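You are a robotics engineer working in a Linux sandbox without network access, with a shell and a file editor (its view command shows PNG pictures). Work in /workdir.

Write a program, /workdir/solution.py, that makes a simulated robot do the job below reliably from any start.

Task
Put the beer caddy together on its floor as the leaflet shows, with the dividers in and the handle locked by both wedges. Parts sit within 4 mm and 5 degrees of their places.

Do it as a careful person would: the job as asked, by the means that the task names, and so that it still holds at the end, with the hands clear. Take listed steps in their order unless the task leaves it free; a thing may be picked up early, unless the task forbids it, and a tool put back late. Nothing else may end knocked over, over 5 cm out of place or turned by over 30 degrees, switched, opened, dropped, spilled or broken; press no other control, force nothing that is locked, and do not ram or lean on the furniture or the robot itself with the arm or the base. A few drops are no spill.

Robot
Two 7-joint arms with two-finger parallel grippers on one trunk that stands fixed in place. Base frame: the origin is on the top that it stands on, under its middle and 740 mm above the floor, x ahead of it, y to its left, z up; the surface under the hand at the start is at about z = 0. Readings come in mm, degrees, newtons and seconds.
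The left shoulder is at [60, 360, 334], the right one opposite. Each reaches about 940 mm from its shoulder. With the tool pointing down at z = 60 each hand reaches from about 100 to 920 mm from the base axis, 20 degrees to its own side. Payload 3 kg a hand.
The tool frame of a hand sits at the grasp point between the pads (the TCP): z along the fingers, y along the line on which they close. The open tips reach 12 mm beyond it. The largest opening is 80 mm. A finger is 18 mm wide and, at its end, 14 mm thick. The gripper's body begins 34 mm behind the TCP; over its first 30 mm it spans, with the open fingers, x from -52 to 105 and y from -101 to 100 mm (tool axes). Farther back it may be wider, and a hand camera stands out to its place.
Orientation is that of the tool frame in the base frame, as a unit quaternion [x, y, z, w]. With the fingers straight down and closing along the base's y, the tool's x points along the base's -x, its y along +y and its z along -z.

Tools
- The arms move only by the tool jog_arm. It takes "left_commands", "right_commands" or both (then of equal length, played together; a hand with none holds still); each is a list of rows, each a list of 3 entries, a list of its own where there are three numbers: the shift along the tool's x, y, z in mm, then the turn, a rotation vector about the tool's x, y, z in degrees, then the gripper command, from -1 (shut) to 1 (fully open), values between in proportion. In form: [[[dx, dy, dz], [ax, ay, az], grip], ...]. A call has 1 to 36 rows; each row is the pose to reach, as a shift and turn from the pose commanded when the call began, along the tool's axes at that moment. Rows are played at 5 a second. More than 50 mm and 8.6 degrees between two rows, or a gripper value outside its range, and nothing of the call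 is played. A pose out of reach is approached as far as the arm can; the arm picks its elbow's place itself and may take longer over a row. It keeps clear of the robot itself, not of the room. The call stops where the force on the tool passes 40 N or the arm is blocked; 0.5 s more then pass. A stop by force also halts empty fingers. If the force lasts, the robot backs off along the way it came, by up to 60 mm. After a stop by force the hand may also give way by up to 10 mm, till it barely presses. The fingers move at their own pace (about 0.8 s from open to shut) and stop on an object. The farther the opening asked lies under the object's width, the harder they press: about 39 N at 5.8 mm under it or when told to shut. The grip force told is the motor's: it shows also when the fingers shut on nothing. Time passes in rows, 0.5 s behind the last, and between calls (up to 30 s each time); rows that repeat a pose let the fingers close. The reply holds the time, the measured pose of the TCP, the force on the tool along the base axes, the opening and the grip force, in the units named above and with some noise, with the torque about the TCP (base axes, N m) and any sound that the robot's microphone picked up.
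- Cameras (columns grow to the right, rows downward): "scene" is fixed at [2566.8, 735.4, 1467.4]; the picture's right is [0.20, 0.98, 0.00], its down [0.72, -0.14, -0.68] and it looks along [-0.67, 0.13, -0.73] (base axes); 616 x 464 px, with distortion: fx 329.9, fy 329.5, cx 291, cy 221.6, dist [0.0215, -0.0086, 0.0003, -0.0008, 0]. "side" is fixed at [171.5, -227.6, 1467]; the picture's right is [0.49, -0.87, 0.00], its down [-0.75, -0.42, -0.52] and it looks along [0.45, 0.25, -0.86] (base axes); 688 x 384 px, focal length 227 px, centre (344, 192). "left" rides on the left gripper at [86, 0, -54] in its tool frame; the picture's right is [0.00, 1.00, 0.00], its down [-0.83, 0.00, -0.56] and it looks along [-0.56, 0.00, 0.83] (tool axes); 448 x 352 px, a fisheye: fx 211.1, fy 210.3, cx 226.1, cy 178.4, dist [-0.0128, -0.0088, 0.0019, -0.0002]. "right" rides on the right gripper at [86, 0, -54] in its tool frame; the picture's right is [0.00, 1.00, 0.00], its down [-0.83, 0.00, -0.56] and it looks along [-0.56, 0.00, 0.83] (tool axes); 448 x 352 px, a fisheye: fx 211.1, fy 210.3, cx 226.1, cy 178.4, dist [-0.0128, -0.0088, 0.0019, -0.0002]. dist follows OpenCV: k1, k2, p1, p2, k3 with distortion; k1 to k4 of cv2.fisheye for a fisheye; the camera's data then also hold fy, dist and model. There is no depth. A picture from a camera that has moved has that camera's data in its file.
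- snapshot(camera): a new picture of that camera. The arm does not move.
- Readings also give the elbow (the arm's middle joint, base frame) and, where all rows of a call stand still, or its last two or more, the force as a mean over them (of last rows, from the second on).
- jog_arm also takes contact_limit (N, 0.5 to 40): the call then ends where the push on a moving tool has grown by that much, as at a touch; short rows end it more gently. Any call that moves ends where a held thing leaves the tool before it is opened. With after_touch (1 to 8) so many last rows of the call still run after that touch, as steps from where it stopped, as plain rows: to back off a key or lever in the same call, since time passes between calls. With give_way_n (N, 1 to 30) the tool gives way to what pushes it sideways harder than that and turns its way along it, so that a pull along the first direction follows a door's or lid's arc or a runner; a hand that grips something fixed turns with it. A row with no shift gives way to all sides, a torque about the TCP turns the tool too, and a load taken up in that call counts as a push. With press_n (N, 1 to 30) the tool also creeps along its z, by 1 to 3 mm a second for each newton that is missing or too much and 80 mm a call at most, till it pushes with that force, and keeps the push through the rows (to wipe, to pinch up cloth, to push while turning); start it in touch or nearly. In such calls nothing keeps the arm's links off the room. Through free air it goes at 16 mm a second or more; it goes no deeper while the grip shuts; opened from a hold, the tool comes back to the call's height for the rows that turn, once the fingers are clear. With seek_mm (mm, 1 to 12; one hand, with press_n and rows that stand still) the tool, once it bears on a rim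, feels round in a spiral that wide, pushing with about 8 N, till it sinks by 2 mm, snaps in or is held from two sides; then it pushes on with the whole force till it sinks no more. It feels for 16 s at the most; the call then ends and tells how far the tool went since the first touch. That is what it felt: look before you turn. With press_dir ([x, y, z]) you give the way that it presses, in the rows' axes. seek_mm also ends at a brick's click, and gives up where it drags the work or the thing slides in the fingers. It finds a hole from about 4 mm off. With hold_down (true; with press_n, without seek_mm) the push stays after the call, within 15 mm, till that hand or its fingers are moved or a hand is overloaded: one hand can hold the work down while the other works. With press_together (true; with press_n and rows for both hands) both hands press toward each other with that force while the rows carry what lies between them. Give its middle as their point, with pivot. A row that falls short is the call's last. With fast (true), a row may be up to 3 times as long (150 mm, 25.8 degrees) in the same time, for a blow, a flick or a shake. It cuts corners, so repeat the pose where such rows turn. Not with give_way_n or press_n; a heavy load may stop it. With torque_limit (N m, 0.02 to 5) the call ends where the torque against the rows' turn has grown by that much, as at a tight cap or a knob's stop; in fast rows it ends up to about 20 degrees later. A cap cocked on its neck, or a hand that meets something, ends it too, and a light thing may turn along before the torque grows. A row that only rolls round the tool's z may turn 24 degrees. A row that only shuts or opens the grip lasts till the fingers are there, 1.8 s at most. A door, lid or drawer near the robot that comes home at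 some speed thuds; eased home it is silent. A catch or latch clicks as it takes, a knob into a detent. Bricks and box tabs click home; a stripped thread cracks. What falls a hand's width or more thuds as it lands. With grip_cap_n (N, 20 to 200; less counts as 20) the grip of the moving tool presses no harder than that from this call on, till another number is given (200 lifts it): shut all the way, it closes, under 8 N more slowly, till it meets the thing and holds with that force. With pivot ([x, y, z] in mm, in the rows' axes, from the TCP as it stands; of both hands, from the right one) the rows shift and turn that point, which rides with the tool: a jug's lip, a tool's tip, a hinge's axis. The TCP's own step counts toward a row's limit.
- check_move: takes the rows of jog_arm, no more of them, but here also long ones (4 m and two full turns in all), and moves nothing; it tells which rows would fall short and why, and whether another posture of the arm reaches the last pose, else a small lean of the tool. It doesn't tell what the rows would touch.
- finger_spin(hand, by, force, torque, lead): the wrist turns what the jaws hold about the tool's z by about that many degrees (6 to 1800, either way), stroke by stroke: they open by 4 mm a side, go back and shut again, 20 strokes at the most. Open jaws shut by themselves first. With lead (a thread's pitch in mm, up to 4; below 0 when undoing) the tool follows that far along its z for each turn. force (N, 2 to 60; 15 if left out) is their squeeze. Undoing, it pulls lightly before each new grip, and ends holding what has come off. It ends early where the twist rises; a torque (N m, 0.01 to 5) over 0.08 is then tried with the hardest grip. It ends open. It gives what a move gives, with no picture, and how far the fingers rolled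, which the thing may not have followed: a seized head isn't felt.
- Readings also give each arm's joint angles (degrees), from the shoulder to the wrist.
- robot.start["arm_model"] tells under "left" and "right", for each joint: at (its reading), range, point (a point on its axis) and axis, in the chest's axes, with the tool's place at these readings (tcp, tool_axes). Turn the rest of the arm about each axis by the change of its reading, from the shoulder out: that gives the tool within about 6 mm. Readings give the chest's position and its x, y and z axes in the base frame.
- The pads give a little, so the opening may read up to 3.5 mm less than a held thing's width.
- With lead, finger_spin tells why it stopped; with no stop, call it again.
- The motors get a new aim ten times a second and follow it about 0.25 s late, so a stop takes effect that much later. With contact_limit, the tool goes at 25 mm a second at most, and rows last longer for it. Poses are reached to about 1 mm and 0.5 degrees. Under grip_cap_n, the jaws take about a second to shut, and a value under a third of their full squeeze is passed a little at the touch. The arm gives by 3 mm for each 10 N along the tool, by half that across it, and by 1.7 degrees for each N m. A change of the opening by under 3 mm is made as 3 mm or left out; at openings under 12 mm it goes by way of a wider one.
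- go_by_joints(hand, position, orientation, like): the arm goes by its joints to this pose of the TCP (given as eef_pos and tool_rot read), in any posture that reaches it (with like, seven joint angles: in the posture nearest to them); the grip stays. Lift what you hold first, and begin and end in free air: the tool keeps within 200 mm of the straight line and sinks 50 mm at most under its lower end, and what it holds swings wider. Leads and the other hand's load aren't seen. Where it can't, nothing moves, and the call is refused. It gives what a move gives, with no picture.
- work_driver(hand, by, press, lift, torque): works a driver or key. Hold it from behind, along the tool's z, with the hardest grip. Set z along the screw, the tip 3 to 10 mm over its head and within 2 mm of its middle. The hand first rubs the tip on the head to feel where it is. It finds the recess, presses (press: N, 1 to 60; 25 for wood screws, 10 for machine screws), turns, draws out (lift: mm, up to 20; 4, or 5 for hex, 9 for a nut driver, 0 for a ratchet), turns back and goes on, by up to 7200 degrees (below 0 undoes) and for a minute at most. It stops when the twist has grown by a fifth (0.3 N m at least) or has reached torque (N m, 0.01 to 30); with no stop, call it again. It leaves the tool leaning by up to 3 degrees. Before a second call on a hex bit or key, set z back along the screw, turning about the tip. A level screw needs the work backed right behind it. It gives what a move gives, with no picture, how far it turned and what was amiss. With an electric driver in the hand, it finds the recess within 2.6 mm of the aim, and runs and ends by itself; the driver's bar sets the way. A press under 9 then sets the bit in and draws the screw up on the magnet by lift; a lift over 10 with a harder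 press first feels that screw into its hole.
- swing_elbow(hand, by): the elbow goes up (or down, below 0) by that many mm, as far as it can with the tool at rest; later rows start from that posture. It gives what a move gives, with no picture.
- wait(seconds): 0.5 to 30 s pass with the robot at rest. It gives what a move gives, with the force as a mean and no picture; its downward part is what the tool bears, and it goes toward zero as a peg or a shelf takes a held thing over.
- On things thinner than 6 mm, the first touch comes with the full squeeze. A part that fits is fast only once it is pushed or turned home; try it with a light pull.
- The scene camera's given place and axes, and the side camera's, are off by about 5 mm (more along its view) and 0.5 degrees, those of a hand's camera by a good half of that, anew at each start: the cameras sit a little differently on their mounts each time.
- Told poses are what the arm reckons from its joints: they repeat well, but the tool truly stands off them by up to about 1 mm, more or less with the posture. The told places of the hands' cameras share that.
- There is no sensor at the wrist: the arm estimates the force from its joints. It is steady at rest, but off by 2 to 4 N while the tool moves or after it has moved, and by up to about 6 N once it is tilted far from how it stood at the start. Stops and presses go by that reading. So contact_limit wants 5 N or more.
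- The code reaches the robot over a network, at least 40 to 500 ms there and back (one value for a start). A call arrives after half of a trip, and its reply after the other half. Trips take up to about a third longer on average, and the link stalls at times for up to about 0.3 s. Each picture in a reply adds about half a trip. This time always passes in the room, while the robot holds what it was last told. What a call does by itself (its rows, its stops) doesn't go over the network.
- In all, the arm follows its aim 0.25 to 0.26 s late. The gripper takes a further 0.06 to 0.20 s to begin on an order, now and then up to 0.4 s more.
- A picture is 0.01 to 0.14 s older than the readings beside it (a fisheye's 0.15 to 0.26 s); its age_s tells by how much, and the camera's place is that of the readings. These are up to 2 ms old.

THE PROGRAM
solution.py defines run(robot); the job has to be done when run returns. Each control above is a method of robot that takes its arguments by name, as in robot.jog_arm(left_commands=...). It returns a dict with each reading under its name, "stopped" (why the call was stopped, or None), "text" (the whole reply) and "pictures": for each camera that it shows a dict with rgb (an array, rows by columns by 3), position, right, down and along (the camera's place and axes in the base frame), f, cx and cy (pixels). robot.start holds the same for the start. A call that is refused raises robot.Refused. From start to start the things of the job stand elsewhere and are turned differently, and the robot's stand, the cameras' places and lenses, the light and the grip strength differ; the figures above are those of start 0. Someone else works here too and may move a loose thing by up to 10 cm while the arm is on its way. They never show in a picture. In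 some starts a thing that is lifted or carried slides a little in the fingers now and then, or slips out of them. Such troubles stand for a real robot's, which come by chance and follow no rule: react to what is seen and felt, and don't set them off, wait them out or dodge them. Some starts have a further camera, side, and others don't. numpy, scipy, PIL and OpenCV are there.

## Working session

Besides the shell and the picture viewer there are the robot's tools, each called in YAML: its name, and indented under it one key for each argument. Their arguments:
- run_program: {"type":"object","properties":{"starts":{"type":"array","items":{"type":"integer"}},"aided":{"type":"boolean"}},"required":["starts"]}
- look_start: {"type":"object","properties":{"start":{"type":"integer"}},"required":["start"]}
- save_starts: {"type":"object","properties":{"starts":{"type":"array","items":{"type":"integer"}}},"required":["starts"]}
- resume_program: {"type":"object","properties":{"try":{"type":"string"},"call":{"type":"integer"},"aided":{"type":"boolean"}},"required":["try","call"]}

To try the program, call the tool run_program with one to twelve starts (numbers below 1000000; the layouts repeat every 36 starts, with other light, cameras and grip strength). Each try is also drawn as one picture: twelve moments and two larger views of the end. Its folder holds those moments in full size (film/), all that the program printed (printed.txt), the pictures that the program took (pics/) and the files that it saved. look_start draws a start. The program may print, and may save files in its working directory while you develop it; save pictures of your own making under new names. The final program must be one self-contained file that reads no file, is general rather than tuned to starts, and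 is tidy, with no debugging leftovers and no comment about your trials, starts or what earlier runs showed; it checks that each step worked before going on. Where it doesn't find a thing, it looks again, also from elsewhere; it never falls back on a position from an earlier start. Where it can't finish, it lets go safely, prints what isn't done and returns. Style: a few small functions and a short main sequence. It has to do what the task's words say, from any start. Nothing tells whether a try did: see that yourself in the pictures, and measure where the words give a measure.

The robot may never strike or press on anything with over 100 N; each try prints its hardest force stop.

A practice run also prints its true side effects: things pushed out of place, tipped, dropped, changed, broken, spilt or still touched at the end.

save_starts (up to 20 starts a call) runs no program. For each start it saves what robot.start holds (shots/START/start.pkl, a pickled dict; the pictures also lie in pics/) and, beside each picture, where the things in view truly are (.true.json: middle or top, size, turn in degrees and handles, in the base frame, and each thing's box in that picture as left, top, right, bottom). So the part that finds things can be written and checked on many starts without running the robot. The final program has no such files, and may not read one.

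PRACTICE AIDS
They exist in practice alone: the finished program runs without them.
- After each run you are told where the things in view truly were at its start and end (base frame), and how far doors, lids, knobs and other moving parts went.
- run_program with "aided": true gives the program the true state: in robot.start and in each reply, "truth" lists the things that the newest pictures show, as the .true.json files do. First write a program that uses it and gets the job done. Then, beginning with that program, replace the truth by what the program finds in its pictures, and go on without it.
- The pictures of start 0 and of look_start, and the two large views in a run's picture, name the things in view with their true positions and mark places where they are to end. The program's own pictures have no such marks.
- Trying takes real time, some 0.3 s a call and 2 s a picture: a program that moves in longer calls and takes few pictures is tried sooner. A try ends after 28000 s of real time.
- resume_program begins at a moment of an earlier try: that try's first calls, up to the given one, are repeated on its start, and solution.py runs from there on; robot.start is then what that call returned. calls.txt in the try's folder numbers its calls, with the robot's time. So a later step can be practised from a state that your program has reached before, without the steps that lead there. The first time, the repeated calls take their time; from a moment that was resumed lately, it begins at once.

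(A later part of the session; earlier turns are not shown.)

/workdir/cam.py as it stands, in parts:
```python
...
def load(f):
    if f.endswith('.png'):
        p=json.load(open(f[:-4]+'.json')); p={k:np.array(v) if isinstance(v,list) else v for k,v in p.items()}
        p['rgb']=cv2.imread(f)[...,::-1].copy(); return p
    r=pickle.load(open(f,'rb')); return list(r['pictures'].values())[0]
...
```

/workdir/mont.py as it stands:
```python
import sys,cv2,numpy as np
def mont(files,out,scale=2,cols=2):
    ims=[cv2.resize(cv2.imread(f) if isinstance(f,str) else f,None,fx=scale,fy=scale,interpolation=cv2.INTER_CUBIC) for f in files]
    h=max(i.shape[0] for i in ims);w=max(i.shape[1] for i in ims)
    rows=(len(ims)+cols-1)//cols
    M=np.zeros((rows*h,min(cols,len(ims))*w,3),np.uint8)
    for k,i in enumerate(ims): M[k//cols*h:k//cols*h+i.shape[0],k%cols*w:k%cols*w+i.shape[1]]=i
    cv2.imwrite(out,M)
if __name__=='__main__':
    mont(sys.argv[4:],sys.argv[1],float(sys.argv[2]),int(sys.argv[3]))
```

run_program:
  starts: [0,1,13,18,20,26]
  aided: true

```text
start 0: the program ran to its end; ended at 61 s after 33 calls; force stops 0; side effects: none; picture: runs/008_start0/film.png
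truly, at the start (base frame, mm): end panel middle [850.0, -300.0, 145.0], turned 90.0 degrees; side slat middle [819.0, -131.0, 20.0], turned -90.0 degrees; side slat middle [782.0, -110.0, 23.0], turned -90.0 degrees; side slat middle [744.0, -110.0, 23.0], turned -90.0 degrees; short divider middle [875.0, -130.0, 49.0], turned -90.0 degrees; walnut wedge middle [730.0, -285.0, 36.0], turned 0.0 degrees; end panel middle [270.0, -300.0, 145.0], turned 90.0 degrees; side slat middle [376.0, -110.0, 23.0], turned -90.0 degrees; side slat middle [338.0, -110.0, 23.0], turned -90.0 degrees; side slat middle [300.0, -110.0, 23.0], turned -90.0 degrees; short divider middle [921.0, -130.0, 49.0], turned -90.0 degrees; walnut wedge middle [390.0, -285.0, 36.0], turned -180.0 degrees; long divider middle [225.0, -120.0, 52.0], turned -90.0 degrees; handle bar middle [582.0, -15.0, 9.0], turned 171.0 degrees; caddy leaflet middle [571.0, -422.0, 133.0], turned 179.0 degrees; caddy floor middle [560.0, -165.0, 9.0], turned 180.0 degrees
truly, at the end (base frame, mm): end panel middle [850.0, -300.0, 145.0], turned 90.0 degrees; side slat middle [819.0, -131.0, 20.0], turned -90.0 degrees; side slat middle [782.0, -110.0, 23.0], turned -90.0 degrees; side slat middle [744.0, -110.0, 23.0], turned -90.0 degrees; short divider middle [875.0, -130.0, 49.0], turned -90.0 degrees; walnut wedge middle [730.0, -285.0, 36.0], turned 0.0 degrees; end panel middle [270.0, -300.0, 145.0], turned 90.0 degrees; side slat middle [376.0, -110.0, 23.0], turned -90.0 degrees; side slat middle [338.0, -110.0, 23.0], turned -90.0 degrees; side slat middle [300.0, -110.0, 23.0], turned -90.0 degrees; short divider middle [921.0, -130.0, 49.0], turned -90.0 degrees; walnut wedge middle [390.0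, -285.0, 36.0], turned -180.0 degrees; long divider middle [225.0, -120.0, 52.0], turned -90.0 degrees; handle bar middle [582.0, -15.0, 9.0], turned 171.0 degrees; caddy floor middle [560.0, -165.0, 9.0], turned 180.0 degrees; caddy leaflet middle [571.0, -422.0, 133.0], turned 179.0 degrees
.2 36.4  5.3 94.6 -5.  48.3 41.8] err [ 0.5  0.2  0.1  0.1 -0.1 -0. ]
left jog t 4.2 dq 92.0 plan [ 28.1  35.7  14.9 102.5  -0.6  35.8 -49.8] got [ 19.   37.8  24.9 102.3 -11.   36.5 -43.1] err [-0.2 -0.7  0.1  0.1  0.2 -0.1]
left jog t 4.3 dq 78.0 plan [  49.5   40.1   -2.9   88.    -2.2   49.7 -121.3] got [  21.6   45.6   32.7   86.5  -32.3   55.  -105.3] err [ 0.2 -0.1  0.5 -0.  -0.2  0. ]
left jog t 3.0 dq 42.0 plan [ 63.3   9.9  -4.3 126.8  -5.   42.6 -97.3] got [ 16.9  13.5  42.7 126.3 -19.1  44.4 -87.6] err [-0.3  0.1  0.4 -0.  -0.   0.1]
left jog t 3.9 dq 60.0 plan [ 57.4  -1.8   3.7 127.2  -2.3  58.3 -27.7] got [ 20.8  -2.4  40.  127.3  -0.4  58.2 -29.2] err [ 0.  -0.3 -0.2  0.1 -0.1  0.2]
left jog t 4.1 dq 52.0 plan [  8.2 -29.5   0.4 137.8   0.2  71.7 -81.5] got [  5.3 -29.6   2.9 138.    1.7  71.7 -82.5] err [ 0.  -0.7  0.4  0.1 -0.2 -0.2]
[]
right j t 28.6 dq 36.0 plan [ 23.   -2.7   1.2 104.3   0.1  78.4  24.2] got [ 21.5  -2.7   2.7 104.3   0.1  78.4  24.2] err [ 0.1  0.6  0.2  0.1 -0.  -0. ]
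[]
right j t 2.1 dq 40.0 plan [ 20.2  13.2   1.9 132.5   1.8  38.2  20.6] got [ 19.5  13.2   2.6 132.6   1.7  38.1  20.6] err [-0.1 -0.2 -0.1 -0.1  0.  -0.1]
[]
right j t 3.4 dq 57.0 plan [16.3 42.4  2.  75.6 -1.8 61.3 18.6] got [17.2 42.4  0.6 75.5 -0.5 61.4 18.1] err [-0.2 -0.4  0.3 -0.2  0.1  0.2]
[]
right j t 2.7 dq 37.0 plan [17.3 25.2 -0.9 83.8  4.1 73.4 55.2] got [18.4 25.  -2.2 84.   4.8 73.2 55. ] err [ 0.8  0.2 -0.2 -0.2  0.2  0. ]
[]
right j t 3.1 dq 46.0 plan [ 20.2  11.8   0.4 130.3  23.2  37.6  82.1] got [ 21.6  11.7  -1.  130.4  23.7  37.4  82. ] err [ 0.1 -0.4 -0.1 -0.1 -0.   0.2]
[]
right j t 5.0 dq 133.0 plan [ 37.9  14.1 -10.3 120.  -17.4  56.4 -51.3] got [ 35.8  14.1  -8.1 120.  -18.2  56.7 -50.8] err [-0.   0.2  0.6  0.   0.2 -0.2]
[]
right j t 4.4 dq 110.0 plan [  27.4  -32.8   -0.8  152.3   -3.9   51.8 -161.1] got [  28.8  -32.8   -2.1  152.3   -4.9   51.8 -160.6] err [-0.3 -0.1  0.4 -0.1  0.  -0.3]
 14.0 mm and 0.0 degrees)
right_eef_pos: [412.9, -190.4, 336.2]
right_tool_rot: [0.993, 0.089, 0.08, -0.006]
right_contact_force: [0.3, -1.2, -2.1]
right_moment: [0.03, 0.16, 0.13]
right_grip_width: 79.9
right_finger_force: 0.0
right_joint angles: [28.8, -32.8, -2.1, 152.3, -4.9, 51.8, -160.5]
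right_elbow: [-28.0, -412.2, 643.9]
left joints allow a turn about the tool's z of: [120.0, -210.0]
chest position: [-0.1, 0.1, 333.9]
chest axes: [[1.0, -0.0001, 0.0], [0.0001, 1.0, 0.0], [0.0, 0.0, 1.0]] [811.8 300.3 399. ]
[611.  300.1 399.7]

start 1: the program ran to its end; ended at 47 s after 33 calls; force stops 0; side effects: none; picture: runs/008_start1/film.png
truly, at the start (base frame, mm): end panel middle [850.0, -300.0, 145.0], turned 90.0 degrees; side slat middle [820.0, -110.0, 23.0], turned -90.0 degrees; side slat middle [782.0, -110.0, 23.0], turned -90.0 degrees; side slat middle [744.0, -110.0, 23.0], turned -90.0 degrees; short divider middle [875.0, -130.0, 49.0], turned -90.0 degrees; walnut wedge middle [730.0, -285.0, 36.0], turned 0.0 degrees; end panel middle [270.0, -300.0, 145.0], turned 90.0 degrees; side slat middle [376.0, -110.0, 23.0], turned -90.0 degrees; side slat middle [338.0, -110.0, 23.0], turned -90.0 degrees; side slat middle [261.0, -166.0, 19.0], turned -93.0 degrees; short divider middle [921.0, -130.0, 49.0], turned -90.0 degrees; walnut wedge middle [389.0, -285.0, 36.0], turned 180.0 degrees; long divider middle [225.0, -120.0, 52.0], turned -90.0 degrees; handle bar middle [555.0, -21.0, 9.0], turned 174.0 degrees; caddy floor middle [560.0, -165.0, 9.0], turned 180.0 degrees; caddy leaflet middle [578.0, -431.0, 133.0], turned 177.0 degrees
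truly, at the end (base frame, mm): end panel middle [850.0, -300.0, 145.0], turned 90.0 degrees; side slat middle [820.0, -110.0, 23.0], turned -90.0 degrees; side slat middle [782.0, -110.0, 23.0], turned -90.0 degrees; side slat middle [744.0, -110.0, 23.0], turned -90.0 degrees; short divider middle [875.0, -130.0, 49.0], turned -90.0 degrees; walnut wedge middle [730.0, -285.0, 36.0], turned 0.0 degrees; end panel middle [270.0, -300.0, 145.0], turned 90.0 degrees; side slat middle [376.0, -110.0, 23.0], turned -90.0 degrees; side slat middle [338.0, -110.0, 23.0], turned -90.0 degrees; side slat middle [261.0, -166.0, 19.0], turned -93.0 degrees; short divider middle [921.0, -130.0, 49.0], turned -90.0 degrees; walnut wedge middle [389.0, -285.0, 36.0], turned 180.0 degrees; long divider middle [225.0, -120.0, 52.0], turned -90.0 degrees; handle bar middle [555.0, -21.0, 9.0], turned 174.0 degrees; caddy floor middle [560.0, -165.0, 9.0], turned 180.0 degrees; caddy leaflet middle [578.0, -431.0, 133.0], turned 177.0 degrees
.1 36.7  5.4 94.1 -5.1 49.  41.9] err [-0.  -0.1 -0.3 -0.2  0.  -0.1]
left jog t 3.3 dq 92.0 plan [ 28.1  35.7  14.9 102.6  -0.6  35.7 -49.8] got [ 18.8  37.8  25.  102.2 -11.1  36.6 -43.1] err [ 0.4 -0.2  0.1  0.2  0.3 -0.1]
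left jog t 3.4 dq 78.0 plan [  49.5   40.    -2.9   88.1   -2.2   49.7 -121.3] got [  21.6   45.4   32.7   86.8  -32.6   54.8 -105.1] err [-0.3 -0.3  0.  -0.   0.1  0.1]
left jog t 2.3 dq 42.0 plan [ 63.3   9.9  -4.3 126.9  -5.   42.6 -97.3] got [ 16.9  13.5  42.7 126.2 -19.2  44.7 -87.5] err [ 0.1 -0.3  0.1  0.2  0.1 -0. ]
left jog t 2.9 dq 60.0 plan [ 57.4  -1.8   3.7 127.3  -2.2  58.2 -27.7] got [ 20.7  -2.6  40.1 127.4  -0.4  58.1 -28.8] err [ 0.3 -0.3 -0.4  0.  -0.1 -0.2]
left jog t 3.1 dq 53.0 plan [  8.2 -29.5   0.4 137.9   0.2  71.6 -81.5] got [  5.3 -29.6   3.  138.    1.5  71.5 -82.4] err [-0.3 -0.1  0.4 -0.1  0.1 -0.2]
[]
right j t 22.4 dq 36.0 plan [ 23.   -2.7   1.2 104.3   0.1  78.4  24.2] got [ 21.4  -2.6   2.8 104.1   0.   78.6  24.3] err [-0.3  0.2 -0.3  0.1  0.1  0.1]
[]
right j t 1.7 dq 40.0 plan [ 20.2  13.2   1.9 132.5   1.8  38.2  20.6] got [ 19.4  13.1   2.7 132.8   1.4  37.9  20.6] err [ 0.2 -0.4 -0.   0.  -0.2 -0.2]
[]
right j t 2.5 dq 57.0 plan [16.3 42.4  2.  75.5 -1.8 61.3 18.6] got [17.1 42.3  0.7 75.8 -0.6 61.1 18. ] err [ 0.  -0.2  0.6 -0.2 -0.   0.1]
[]
right j t 1.7 dq 37.0 plan [17.3 25.2 -0.9 83.8  4.1 73.4 55.3] got [18.3 25.1 -2.1 83.8  4.5 73.4 55.1] err [-0.2 -0.1 -0.4  0.  -0.1  0.1]
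[]
right j t 2.3 dq 46.0 plan [ 20.2  11.8   0.4 130.2  23.2  37.6  82.1] got [ 21.4  11.7  -0.9 130.4  23.7  37.5  82. ] err [ 0.2 -0.4 -0.1 -0.1  0.1  0.3]
[]
right j t 4.0 dq 133.0 plan [ 37.9  14.1 -10.3 120.  -17.4  56.4 -51.3] got [ 33.7  14.1  -5.9 119.8 -18.5  56.8 -50.6] err [-0.5 -0.3  0.4 -0.1 -0.1 -0.1]
[]
right j t 3.4 dq 110.0 plan [  27.5  -32.8   -0.8  152.3   -3.9   51.8 -161.1] got [  28.7  -32.9   -2.   152.3   -5.1   51.9 -160.4] err [-0.   0.5 -0.2 -0.2  0.1 -0.1]
nd 0.0 degrees)
right_eef_pos: [413.3, -190.9, 336.4]
right_tool_rot: [0.993, 0.088, 0.081, -0.005]
right_contact_force: [-1.1, -0.4, -1.5]
right_moment: [0.04, 0.02, -0.14]
right_grip_width: 80.1
right_finger_force: 0.0
right_joint angles: [28.7, -32.9, -2.0, 152.3, -5.1, 51.9, -160.3]
right_elbow: [-28.0, -411.9, 643.9]
left joints allow a turn about the tool's z of: [120.0, -210.0]
chest position: [0.1, -0.1, 334.0]
chest axes: [[1.0, 0.0, -0.0002], [0.0, 1.0, -0.0001], [0.0002, 0.0001, 1.0]] [811.9 300.1 398.2]
[611.  299.7 399.3]

start 13: the program ran to its end; ended at 57 s after 33 calls; force stops 0; side effects: none; picture: runs/008_start13/film.png
truly, at the start (base frame, mm): end panel middle [850.0, -300.0, 145.0], turned 90.0 degrees; side slat middle [820.0, -110.0, 23.0], turned -90.0 degrees; side slat middle [782.0, -110.0, 23.0], turned -90.0 degrees; side slat middle [744.0, -110.0, 23.0], turned -90.0 degrees; short divider middle [875.0, -130.0, 49.0], turned -90.0 degrees; walnut wedge middle [730.0, -285.0, 36.0], turned 0.0 degrees; end panel middle [270.0, -300.0, 145.0], turned 90.0 degrees; side slat middle [376.0, -110.0, 23.0], turned -90.0 degrees; side slat middle [338.0, -110.0, 23.0], turned -90.0 degrees; side slat middle [285.0, -147.0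, 19.0], turned -100.0 degrees; short divider middle [921.0, -130.0, 49.0], turned -90.0 degrees; walnut wedge middle [390.0, -285.0, 36.0], turned -180.0 degrees; long divider middle [225.0, -120.0, 52.0], turned -90.0 degrees; handle bar middle [542.0, -48.0, 9.0], turned -177.0 degrees; caddy floor middle [560.0, -165.0, 9.0], turned 180.0 degrees; caddy leaflet middle [664.0, -427.0, 133.0], turned 178.0 degrees
truly, at the end (base frame, mm): end panel middle [850.0, -300.0, 145.0], turned 90.0 degrees; side slat middle [820.0, -110.0, 23.0], turned -90.0 degrees; side slat middle [782.0, -110.0, 23.0], turned -90.0 degrees; side slat middle [744.0, -110.0, 23.0], turned -90.0 degrees; short divider middle [875.0, -130.0, 49.0], turned -90.0 degrees; walnut wedge middle [730.0, -285.0, 36.0], turned 0.0 degrees; end panel middle [270.0, -300.0, 145.0], turned 90.0 degrees; side slat middle [376.0, -110.0, 23.0], turned -90.0 degrees; side slat middle [338.0, -110.0, 23.0], turned -90.0 degrees; side slat middle [285.0, -147.0, 19.0], turned -100.0 degrees; short divider middle [921.0, -130.0, 49.0], turned -90.0 degrees; walnut wedge middle [390.0, -285.0, 36.0], turned -180.0 degrees; long divider middle [225.0, -120.0, 52.0], turned -90.0 degrees; handle bar middle [542.0, -48.0, 9.0], turned -177.0 degrees; caddy floor middle [560.0, -165.0, 9.0], turned 180.0 degrees; caddy leaflet middle [664.0, -427.0, 133.0], turned 178.0 degrees
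.1 36.6  1.9 94.1 -2.  48.9 40. ] err [ 0.3 -0.1  0.5 -0.   0.3 -0.1]
left jog t 3.7 dq 90.0 plan [ 28.1  35.7  14.9 102.5  -0.6  35.7 -49.8] got [ 22.9  36.7  20.5 102.4  -6.2  36.1 -46.3] err [ 0.6  0.1  0.   0.2  0.1 -0. ]
left jog t 3.8 dq 75.0 plan [  49.5   40.1   -2.9   88.    -2.2   49.7 -121.3] got [  24.5   44.2   28.7   86.9  -28.7   53.8 -107.3] err [ 0.   0.2 -0.2 -0.1 -0.2  0.2]
left jog t 2.7 dq 40.0 plan [ 63.3   9.9  -4.3 126.8  -5.   42.6 -97.3] got [ 22.2  12.5  37.2 126.5 -17.   44.  -88.9] err [ 0.4 -0.8  1.2  0.1  0.1 -0.1]
left jog t 3.7 dq 61.0 plan [ 57.4  -1.8   3.7 127.3  -2.2  58.2 -27.7] got [ 25.6  -2.1  35.3 127.2  -1.1  58.3 -28.7] err [ 0.3  0.1  0.4 -0.   0.2  0.1]
left jog t 3.6 dq 53.0 plan [  8.2 -29.5   0.4 137.9   0.2  71.6 -81.5] got [  8.7 -29.4   0.  137.7   0.   71.9 -81.2] err [ 0.4  0.  -0.3  0.2 -0.  -0.2]
[]
right j t 26.5 dq 36.0 plan [ 23.   -2.7   1.2 104.3   0.1  78.4  24.2] got [ 22.4  -2.8   1.7 104.5   0.1  78.4  24. ] err [ 0.2 -1.1  0.   0.   0.  -0. ]
[]
right j t 2.7 dq 40.0 plan [ 20.2  13.2   1.9 132.5   1.8  38.1  20.6] got [ 20.4  13.1   1.8 132.8   2.   37.8  20.4] err [ 0.3  0.  -0.1 -0.1 -0.2 -0.1]
[]
right j t 3.0 dq 57.0 plan [16.3 42.4  2.  75.5 -1.8 61.3 18.6] got [16.2 42.6  1.9 75.3 -1.5 61.5 18.6] err [-0.4 -0.1  0.3 -0.2  0.2  0.2]
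[]
right j t 2.2 dq 37.0 plan [17.3 25.2 -0.9 83.8  4.1 73.4 55.3] got [19.1 25.3 -3.2 83.7  5.2 73.5 54.8] err [ 0.1  0.2 -0.3 -0.   0.1  0.1]
[]
right j t 2.8 dq 47.0 plan [ 20.2  11.8   0.4 130.3  23.2  37.6  82.1] got [ 22.5  11.8  -1.9 130.2  24.2  37.8  81.6] err [ 0.6 -0.4 -0.5  0.   0.2  0.2]
[]
right j t 4.5 dq 133.0 plan [ 37.9  14.1 -10.3 120.  -17.4  56.4 -51.3] got [ 34.8  14.   -7.2 120.  -18.2  56.6 -51. ] err [ 0.2  0.1 -0.2 -0.1 -0.1 -0.2]
[]
right j t 3.9 dq 110.0 plan [  27.5  -32.8   -0.8  152.3   -3.9   51.8 -161.1] got [  29.   -32.8   -2.4  152.2   -4.8   51.9 -160.5] err [-0.2 -0.2  0.4  0.2 -0.1  0. ]
 14.0 mm and 0.0 degrees)
right_eef_pos: [413.0, -190.1, 336.0]
right_tool_rot: [0.993, 0.087, 0.079, -0.009]
right_contact_force: [0.2, -0.5, -0.5]
right_moment: [0.24, 0.07, 0.14]
right_grip_width: 80.0
right_finger_force: 0.1
right_joint angles: [29.0, -32.8, -2.4, 152.2, -4.8, 51.9, -160.4]
right_elbow: [-26.9, -411.9, 644.2]
left joints allow a turn about the tool's z of: [120.0, -210.0]
chest position: [0.0, 0.0, 334.1]
chest axes: [[1.0, -0.0001, 0.0], [0.0001, 1.0, 0.0], [0.0, 0.0, 1.0]] [811.4 300.5 398.8]
[611.  300.1 399.4]

start 18: the program ran to its end; ended at 49 s after 33 calls; force stops 0; side effects: none; picture: runs/008_start18/film.png
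truly, at the start (base frame, mm): end panel middle [850.0, -400.0, 145.0], turned 90.0 degrees; side slat middle [820.0, -210.0, 23.0], turned -90.0 degrees; side slat middle [782.0, -210.0, 23.0], turned -90.0 degrees; side slat middle [744.0, -210.0, 23.0], turned -90.0 degrees; short divider middle [875.0, -230.0, 49.0], turned -90.0 degrees; walnut wedge middle [730.0, -385.0, 36.0], turned 0.0 degrees; end panel middle [270.0, -400.0, 145.0], turned 90.0 degrees; side slat middle [376.0, -210.0, 23.0], turned -90.0 degrees; side slat middle [338.0, -210.0, 23.0], turned -90.0 degrees; side slat middle [271.0, -195.0, 19.0], turned -86.0 degrees; short divider middle [921.0, -230.0, 49.0], turned -90.0 degrees; walnut wedge middle [390.0, -385.0, 36.0], turned -180.0 degrees; long divider middle [225.0, -220.0, 52.0], turned -90.0 degrees; handle bar middle [553.0, -117.0, 9.0], turned 165.0 degrees; caddy floor middle [560.0, -265.0, 9.0], turned 180.0 degrees
truly, at the end (base frame, mm): end panel middle [850.0, -400.0, 145.0], turned 90.0 degrees; side slat middle [820.0, -210.0, 23.0], turned -90.0 degrees; side slat middle [782.0, -210.0, 23.0], turned -90.0 degrees; side slat middle [744.0, -210.0, 23.0], turned -90.0 degrees; short divider middle [875.0, -230.0, 49.0], turned -90.0 degrees; walnut wedge middle [730.0, -385.0, 36.0], turned 0.0 degrees; end panel middle [270.0, -400.0, 145.0], turned 90.0 degrees; side slat middle [376.0, -210.0, 23.0], turned -90.0 degrees; side slat middle [338.0, -210.0, 23.0], turned -90.0 degrees; side slat middle [271.0, -195.0, 19.0], turned -86.0 degrees; short divider middle [921.0, -230.0, 49.0], turned -90.0 degrees; walnut wedge middle [390.0, -385.0, 36.0], turned -180.0 degrees; long divider middle [225.0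, -220.0, 52.0], turned -90.0 degrees; handle bar middle [553.0, -117.0, 9.0], turned 165.0 degrees; caddy floor middle [560.0, -265.0, 9.0], turned 180.0 degrees; caddy leaflet middle [597.0, -533.0, 133.0], turned -179.0 degrees
.9 52.3  4.3 66.5 -4.6 60.7 45.9] err [-0.2 -0.3 -0.1  0.1 -0.2 -0.2]
left jog t 3.4 dq 88.0 plan [ 36.5  47.3  14.   81.9  -3.8  44.  -42.1] got [ 30.1  49.   22.4  81.5 -13.   44.9 -37.1] err [-0.1  0.5 -0.1 -0.   0.2 -0.2]
left jog t 3.3 dq 80.0 plan [  54.2   58.1   -3.6   55.8   -0.8   64.2 -117.3] got [  37.4   61.5   28.3   54.9  -31.    67.8 -106.5] err [-0.3 -0.6  0.6  0.1  0.1  0.1]
left jog t 2.2 dq 52.0 plan [ 69.1  23.2  -5.8 106.9  -2.5  49.6 -94.6] got [ 32.5  27.6  34.7 106.1 -24.9  52.9 -80.4] err [-0.3  0.1  0.3 -0.1  0.2 -0.1]
left jog t 3.0 dq 58.0 plan [ 60.6  13.    5.4 108.   -3.3  63.  -22.4] got [ 38.6  14.7  29.3 107.9  -9.9  63.5 -18. ] err [-0.   0.2  0.4 -0.1 -0.1 -0. ]
left jog t 3.8 dq 63.0 plan [  8.2 -29.5   0.4 137.8   0.2  71.6 -81.4] got [ 12.6 -29.7  -3.2 138.   -1.8  71.6 -79.9] err [ 0.3 -0.4  0.2 -0.1  0.1  0.3]
[]
right j t 23.3 dq 30.0 plan [ 12.3  -8.5   1.6 110.9   0.2  77.6  13.8] got [ 10.3  -8.6   3.5 110.9   0.4  77.6  13.9] err [-0.2  0.5  0.   0.1 -0.   0.2]
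[]
right j t 1.7 dq 41.0 plan [  8.9   9.4   2.3 138.2   0.7  36.5  10.5] got [  8.6   9.3   2.5 138.4   0.6  36.2  10.5] err [ 0.4 -0.4  0.1  0.  -0.1 -0.2]
[]
right j t 2.7 dq 54.0 plan [ 7.7 37.4  3.  84.2 -2.3 57.7 11.3] got [ 8.9 37.5  1.5 83.9 -1.4 58.2 10.6] err [ 0.  -0.2  0.1  0.2  0.3 -0.2]
[]
right j t 1.8 dq 37.0 plan [ 8.5 20.9 -0.2 90.2  3.4 71.7 47.2] got [ 9.5 20.8 -1.3 90.3  3.6 71.7 47. ] err [ 0.2  0.   0.1  0.1 -0.2  0. ]
[]
right j t 2.3 dq 44.0 plan [  8.7   8.5   1.  134.5  22.5  39.3  71.9] got [ 10.8   8.5  -1.  134.5  22.9  39.4  71.9] err [ 0.4 -0.2  0.4  0.1 -0.1  0.1]
[]
right j t 4.0 dq 129.0 plan [ 26.3   8.1  -8.6 128.9 -22.1  51.3 -57.1] got [ 21.8   8.   -4.  128.8 -22.6  51.5 -56.7] err [ 0.1 -0.1 -0.2 -0.1 -0.2 -0. ]
[]
right j t 3.7 dq 121.0 plan [  13.   -39.8   -1.8  157.2   -1.7   53.5 -177.5] got [  13.   -40.    -1.7  157.2   -1.9   53.4 -177.3] err [ 0.3  0.1 -0.2 -0.1  0.2 -0. ]
14.0 mm and 0.0 degrees)
right_eef_pos: [413.1, -290.3, 336.3]
right_tool_rot: [0.993, 0.086, 0.082, -0.006]
right_contact_force: [1.7, 0.0, -1.0]
right_moment: [-0.03, 0.29, 0.04]
right_grip_width: 80.1
right_finger_force: 0.0
right_joint angles: [13.1, -40.0, -1.7, 157.3, -1.9, 53.4, -177.2]
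right_elbow: [-76.0, -393.9, 629.0]
left joints allow a turn about the tool's z of: [120.0, -210.0]
chest position: [-0.1, 0.1, 334.0]
chest axes: [[1.0, -0.0001, 0.0], [0.0001, 1.0, 0.0], [0.0, 0.0, 1.0]] [811.2 300.1 400.2]
[610.6 299.9 399.8]

start 20: the program ran to its end; ended at 49 s after 33 calls; force stops 0; side effects: none; picture: runs/008_start20/film.png
truly, at the start (base frame, mm): end panel middle [850.0, -300.0, 145.0], turned 90.0 degrees; side slat middle [822.0, -74.0, 19.0], turned -89.0 degrees; side slat middle [782.0, -110.0, 23.0], turned -90.0 degrees; side slat middle [744.0, -110.0, 23.0], turned -90.0 degrees; short divider middle [875.0, -130.0, 49.0], turned -90.0 degrees; walnut wedge middle [730.0, -285.0, 36.0], turned 0.0 degrees; end panel middle [270.0, -300.0, 145.0], turned 90.0 degrees; side slat middle [376.0, -110.0, 23.0], turned -90.0 degrees; side slat middle [338.0, -110.0, 23.0], turned -90.0 degrees; side slat middle [264.0, -149.0, 19.0], turned -92.0 degrees; short divider middle [921.0, -130.0, 49.0], turned -90.0 degrees; walnut wedge middle [390.0, -285.0, 36.0], turned -180.0 degrees; long divider middle [225.0, -120.0, 52.0], turned -90.0 degrees; handle bar middle [564.0, 22.0, 9.0], turned 176.0 degrees; caddy leaflet middle [569.0, -441.0, 133.0], turned -179.0 degrees; caddy floor middle [560.0, -165.0, 9.0], turned 180.0 degrees
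truly, at the end (base frame, mm): end panel middle [850.0, -300.0, 145.0], turned 90.0 degrees; side slat middle [822.0, -74.0, 19.0], turned -89.0 degrees; side slat middle [782.0, -110.0, 23.0], turned -90.0 degrees; side slat middle [744.0, -110.0, 23.0], turned -90.0 degrees; short divider middle [875.0, -130.0, 49.0], turned -90.0 degrees; walnut wedge middle [730.0, -285.0, 36.0], turned 0.0 degrees; end panel middle [270.0, -300.0, 145.0], turned 90.0 degrees; side slat middle [376.0, -110.0, 23.0], turned -90.0 degrees; side slat middle [338.0, -110.0, 23.0], turned -90.0 degrees; side slat middle [264.0, -149.0, 19.0], turned -92.0 degrees; short divider middle [921.0, -130.0, 49.0], turned -90.0 degrees; walnut wedge middle [390.0, -285.0, 36.0], turned -180.0 degrees; long divider middle [225.0, -120.0, 52.0], turned -90.0 degrees; handle bar middle [564.0, 22.0, 9.0], turned 176.0 degrees; caddy floor middle [560.0, -165.0, 9.0], turned 180.0 degrees; caddy leaflet middle [569.0, -441.0, 133.0], turned -179.0 degrees
.7 36.6  4.7 94.2 -4.7 48.8 41.7] err [-0.1 -0.   0.1 -0.2 -0.1 -0.1]
left jog t 3.5 dq 92.0 plan [ 28.1  35.7  14.9 102.5  -0.6  35.7 -49.8] got [ 19.2  37.6  24.6 102.6 -10.5  35.8 -43.7] err [ 0.1  0.   0.2 -0.2 -0.3  0. ]
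left jog t 3.4 dq 78.0 plan [  49.5   40.    -2.9   88.1   -2.2   49.7 -121.3] got [  22.    45.4   32.2   86.4  -32.1   55.1 -105.4] err [-0.   0.2  0.4  0.2 -0.   0.1]
left jog t 2.2 dq 41.0 plan [ 63.3   9.9  -4.3 126.9  -5.   42.6 -97.3] got [ 17.3  13.3  42.2 126.5 -18.6  44.2 -88. ] err [-0.1 -0.2 -0.  -0.2 -0.   0.2]
left jog t 3.0 dq 60.0 plan [ 57.4  -1.8   3.7 127.3  -2.2  58.2 -27.7] got [ 21.2  -2.3  39.7 127.3  -0.6  58.2 -28.8] err [ 0.1 -0.2  0.3  0.2  0.  -0.1]
left jog t 3.2 dq 53.0 plan [  8.2 -29.5   0.4 137.9   0.2  71.6 -81.5] got [  5.6 -29.5   2.6 137.9   1.4  71.7 -82.7] err [ 0.1  0.1 -0.1  0.  -0.   0.2]
[]
right j t 22.9 dq 36.0 plan [ 23.1  -2.7   1.2 104.3   0.1  78.4  24.2] got [ 21.1  -2.7   3.1 104.3   0.   78.4  24.2] err [ 0.   0.1  0.   0.1 -0.1 -0. ]
[]
right j t 1.9 dq 40.0 plan [ 20.2  13.2   1.9 132.6   1.9  38.2  20.6] got [ 19.1  13.1   3.  132.7   1.7  37.9  20.9] err [ 0.3  0.1  0.1 -0.2 -0.1  0.2]
[]
right j t 2.6 dq 57.0 plan [16.3 42.4  2.  75.6 -1.8 61.3 18.6] got [17.  42.5  0.9 75.3 -0.8 61.8 17.9] err [ 0.2 -0.1  0.4 -0.1  0.5 -0.1]
[]
right j t 1.9 dq 37.0 plan [17.4 25.2 -0.9 83.8  4.1 73.4 55.3] got [18.1 25.1 -1.8 84.   4.5 73.1 55. ] err [-0.1  0.2 -0.4 -0.2 -0.1 -0.1]
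[]
right j t 2.3 dq 46.0 plan [ 20.2  11.8   0.4 130.2  23.2  37.6  82.1] got [ 21.3  11.8  -0.7 130.4  23.3  37.4  82.2] err [ 0.3 -0.6  0.2 -0.2 -0.1  0.1]
[]
right j t 4.1 dq 134.0 plan [ 37.9  14.1 -10.3 120.  -17.4  56.5 -51.3] got [ 34.   14.1  -6.2 119.8 -18.6  56.9 -50.5] err [-0.3  0.1  0.1 -0.1  0.1 -0.1]
[]
right j t 3.6 dq 111.0 plan [  27.5  -32.8   -0.8  152.2   -3.9   51.8 -161.1] got [  28.7  -32.9   -1.9  152.4   -5.    51.6 -160.4] err [ 0.3 -0.1  0.2 -0.2  0.3 -0.1]
by 12.0 mm and 0.0 degrees)
right_eef_pos: [413.4, -190.3, 336.2]
right_tool_rot: [0.993, 0.087, 0.083, -0.005]
right_contact_force: [-0.4, 0.2, -0.9]
right_moment: [-0.07, -0.17, -0.04]
right_grip_width: 79.9
right_finger_force: 0.1
right_joint angles: [28.7, -32.9, -1.9, 152.4, -5.0, 51.6, -160.3]
right_elbow: [-29.1, -412.0, 644.0]
left joints allow a turn about the tool's z of: [120.0, -210.0]
chest position: [-0.0, -0.1, 333.9]
chest axes: [[1.0, 0.0, 0.0], [0.0, 1.0, 0.0], [0.0, 0.0, 1.0]] [812.7 300.  399. ]
[613.4 299.7 397.8]

start 26: the program ran to its end; ended at 58 s after 33 calls; force stops 0; side effects: none; picture: runs/008_start26/film.png
truly, at the start (base frame, mm): end panel middle [850.0, -350.0, 145.0], turned 90.0 degrees; side slat middle [820.0, -160.0, 23.0], turned -90.0 degrees; side slat middle [782.0, -160.0, 23.0], turned -90.0 degrees; side slat middle [744.0, -160.0, 23.0], turned -90.0 degrees; short divider middle [875.0, -180.0, 49.0], turned -90.0 degrees; walnut wedge middle [730.0, -335.0, 36.0], turned 0.0 degrees; end panel middle [270.0, -350.0, 145.0], turned 90.0 degrees; side slat middle [376.0, -160.0, 23.0], turned -90.0 degrees; side slat middle [338.0, -160.0, 23.0], turned -90.0 degrees; side slat middle [300.0, -160.0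, 23.0], turned -90.0 degrees; short divider middle [921.0, -180.0, 49.0], turned -90.0 degrees; walnut wedge middle [390.0, -335.0, 36.0], turned -180.0 degrees; long divider middle [225.0, -170.0, 52.0], turned -90.0 degrees; handle bar middle [580.0, -73.0, 9.0], turned 169.0 degrees; caddy floor middle [560.0, -215.0, 9.0], turned 180.0 degrees; caddy leaflet middle [523.0, -474.0, 133.0], turned 180.0 degrees
truly, at the end (base frame, mm): end panel middle [850.0, -350.0, 145.0], turned 90.0 degrees; side slat middle [820.0, -160.0, 23.0], turned -90.0 degrees; side slat middle [782.0, -160.0, 23.0], turned -90.0 degrees; side slat middle [744.0, -160.0, 23.0], turned -90.0 degrees; short divider middle [875.0, -180.0, 49.0], turned -90.0 degrees; walnut wedge middle [730.0, -335.0, 36.0], turned 0.0 degrees; end panel middle [270.0, -350.0, 145.0], turned 90.0 degrees; side slat middle [376.0, -160.0, 23.0], turned -90.0 degrees; side slat middle [338.0, -160.0, 23.0], turned -90.0 degrees; side slat middle [300.0, -160.0, 23.0], turned -90.0 degrees; short divider middle [921.0, -180.0, 49.0], turned -90.0 degrees; walnut wedge middle [390.0, -335.0, 36.0], turned -180.0 degrees; long divider middle [225.0, -170.0, 52.0], turned -90.0 degrees; handle bar middle [580.0, -73.0, 9.0], turned 169.0 degrees; caddy leaflet middle [523.0, -474.0, 133.0], turned 180.0 degrees; caddy floor middle [560.0, -215.0, 9.0], turned 180.0 degrees
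.5 43.4  3.7 82.3 -3.8 53.9 43.4] err [ 0.5 -0.1 -0.3  0.  -0.   0.1]
left jog t 3.9 dq 89.0 plan [ 32.3  41.   14.4  93.2  -2.4  39.4 -45.6] got [ 25.   42.6  23.   93.2 -11.4  39.8 -40.5] err [ 0.1 -0.6  0.4  0.  -0.1  0.2]
left jog t 4.0 dq 79.0 plan [  52.    47.5   -3.1   74.8   -1.6   55.6 -119.1] got [  29.2   52.1   30.2   73.5  -31.5   60.3 -105.3] err [ 0.  -0.2  0.4  0.1 -0.1  0.1]
left jog t 2.8 dq 44.0 plan [ 66.5  16.4  -5.1 117.4  -3.8  45.8 -95.8] got [ 25.3  20.7  38.1 116.5 -22.8  48.7 -83.1] err [ 0.1  0.   0.5  0.1  0.2 -0.1]
left jog t 3.5 dq 58.0 plan [ 59.    5.5   4.7 118.2  -2.7  60.2 -24.9] got [ 30.3   6.4  34.2 118.2  -6.2  60.4 -22.3] err [-0.1 -0.7 -0.5  0.  -0.1 -0. ]
left jog t 3.9 dq 59.0 plan [  8.2 -29.5   0.4 137.8   0.2  71.6 -81.5] got [  9.6 -29.9  -0.8 138.2  -0.3  71.4 -80.8] err [ 0.1 -1.1  0.2 -0.3 -0.2 -0.2]
[]
right j t 27.2 dq 33.0 plan [ 17.8  -6.    1.4 108.1   0.1  77.9  19.2] got [ 15.4  -6.2   3.6 108.4   0.5  77.8  19. ] err [ 0.8 -1.1 -0.2 -0.1  0.   0.1]
[]
right j t 2.7 dq 41.0 plan [ 14.7  11.    2.1 135.9   1.3  37.2  15.7] got [ 13.8  10.9   3.  136.    0.8  37.1  16.1] err [ 0.5 -0.5  0.2  0.1  0.   0. ]
[]
right j t 3.2 dq 55.0 plan [12.2 39.4  2.4 80.6 -2.  59.2 15. ] got [12.9 39.5  1.4 80.6 -1.3 59.1 14.6] err [-0.4  0.   0.4  0.  -0.1 -0. ]
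[]
right j t 2.5 dq 37.0 plan [13.  22.6 -0.5 87.6  3.7 72.4 51.3] got [13.4 22.8 -1.1 87.4  3.9 72.7 51.1] err [-0.4 -0.4 -0.3  0.2  0.1  0. ]
[]
right j t 2.7 dq 45.0 plan [ 14.6   9.8   0.7 132.8  23.   38.3  77. ] got [ 15.6   9.7  -0.3 133.   23.2  38.1  76.9] err [-0.  -0.4  0.2 -0.2 -0.1  0.1]
[]
right j t 4.5 dq 131.0 plan [ 32.3  10.8  -9.4 124.9 -19.8  53.8 -54. ] got [ 28.   10.8  -5.1 124.7 -20.8  54.2 -53.3] err [ 0.3 -0.6  0.4 -0.1  0.1 -0. ]
[]
right j t 4.2 dq 116.0 plan [  20.6  -36.9   -1.3  155.2   -2.9   52.7 -168.9] got [  20.9  -36.9   -1.6  155.2   -3.3   52.7 -168.9] err [ 0.5  0.4 -0.1 -0.2 -0.  -0.3]
ort by 13.0 mm and 0.0 degrees)
right_eef_pos: [412.8, -240.5, 336.3]
right_tool_rot: [0.993, 0.089, 0.08, -0.005]
right_contact_force: [2.3, -0.9, 2.6]
right_moment: [0.17, 0.32, -0.12]
right_grip_width: 79.9
right_finger_force: 0.0
right_joint angles: [20.9, -37.1, -1.6, 155.3, -3.3, 52.7, -168.8]
right_elbow: [-56.2, -407.2, 636.0]
left joints allow a turn about the tool's z of: [120.0, -210.0]
chest position: [-0.1, -0.0, 333.9]
chest axes: [[1.0, 0.0, 0.0], [0.0, 1.0, 0.0], [0.0, 0.0, 1.0]] [811.9 301.  399.1]
[611.1 299.9 399.5]
```

```bash
cd /workdir && grep -n "short by" -r runs/008_start0/printed.txt | head -3; cat > t_show.py <<'E'
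import pickle,sys
from mont import mont
d=pickle.load(open(f'runs/008_start{sys.argv[1]}/survey.pkl','rb'))
mont([v['pic']['rgb'][...,::-1].copy() for v in d['views']],'tmp/m.png',1,4)
print({k:v for k,v in d['views'][3]['pic'].items() if k!='rgb'})
E
python t_show.py 13; head -c 1500 runs/008_start0/printed.txt
```

```text
{'position': array([ 430.3, -142.1,  198.1]), 'right': array([1.743e-01, 9.847e-01, 5.000e-04]), 'down': array([ 0.8088, -0.1433,  0.5703]), 'along': array([ 0.5616, -0.0989, -0.8214]), 'f': 211.1, 'cx': 226.1, 'cy': 178.4, 'fy': 210.3, 'dist': array([-0.0128, -0.0088,  0.0019, -0.0002]), 'model': 'fisheye', 'age_s': 0.23}
[]
right j t 2.7 dq 5.0 plan [ -5.3 -38.9  -1.  132.9  -0.6  86.   -6. ] got [ -4.9 -39.1  -1.2 133.1  -0.8  85.9  -5.8] err [ 0.2  0.5  0.   0.  -0.1 -0. ]
left jog t 7.3 dq 65.0 plan [ 25.1  37.9   9.5  79.5  -6.   62.4 -34.7] got [ 22.   38.3  13.8  79.7  -9.2  62.5 -33.1] err [ 0.1 -0.3  0.5 -0.   0.1  0.1]
left jog t 3.6 dq 72.0 plan [48.8 36.5 -0.1 94.2 -0.6 48.6 39.1] got [44.2 36.4  5.3 94.6 -5.  48.3 41.8] err [ 0.5  0.2  0.1  0.1 -0.1 -0. ]
left jog t 4.2 dq 92.0 plan [ 28.1  35.7  14.9 102.5  -0.6  35.8 -49.8] got [ 19.   37.8  24.9 102.3 -11.   36.5 -43.1] err [-0.2 -0.7  0.1  0.1  0.2 -0.1]
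left jog t 4.3 dq 78.0 plan [  49.5   40.1   -2.9   88.    -2.2   49.7 -121.3] got [  21.6   45.6   32.7   86.5  -32.3   55.  -105.3] err [ 0.2 -0.1  0.5 -0.  -0.2  0. ]
left jog t 3.0 dq 42.0 plan [ 63.3   9.9  -4.3 126.8  -5.   42.6 -97.3] got [ 16.9  13.5  42.7 126.3 -19.1  44.4 -87.6] err [-0.3  0.1  0.4 -0.  -0.   0.1]
left jog t 3.9 dq 60.0 plan [ 57.4  -1.8   3.7 127.2  -2.3  58.3 -27.7] got [ 20.8  -2.4  40.  127.3  -0.4  58.2 -29.2] err [ 0.  -0.3 -0.2  0.1 -0.1  0.2]
left jog t 4.1 dq 52.0 plan [  8.2 -29.5   0.4 137.8   0.2  71.7 -81.5] got [  5.3 -29.6   2.9 138.    1.7  71.7 -82.5] err [ 0.  -0.7  0.4  0.1 -0.2 -0.2]
[]
right j t 28.6 dq 36.0 plan [ 23.   -2.7   1.2 104.3   0.1  78.4  24.2] got [ 21.5  -2.7   2.7 104.3   0.1  78.4  24.2] err [ 0.1  0.6  0.2  0.1 -0.  -0. ]
[]
right j t 2.1 dq 40.0 plan [ 20.2  13.2   1.9 132.5   1.8  38.2  20.6] got [ 19.5  13.2  
```

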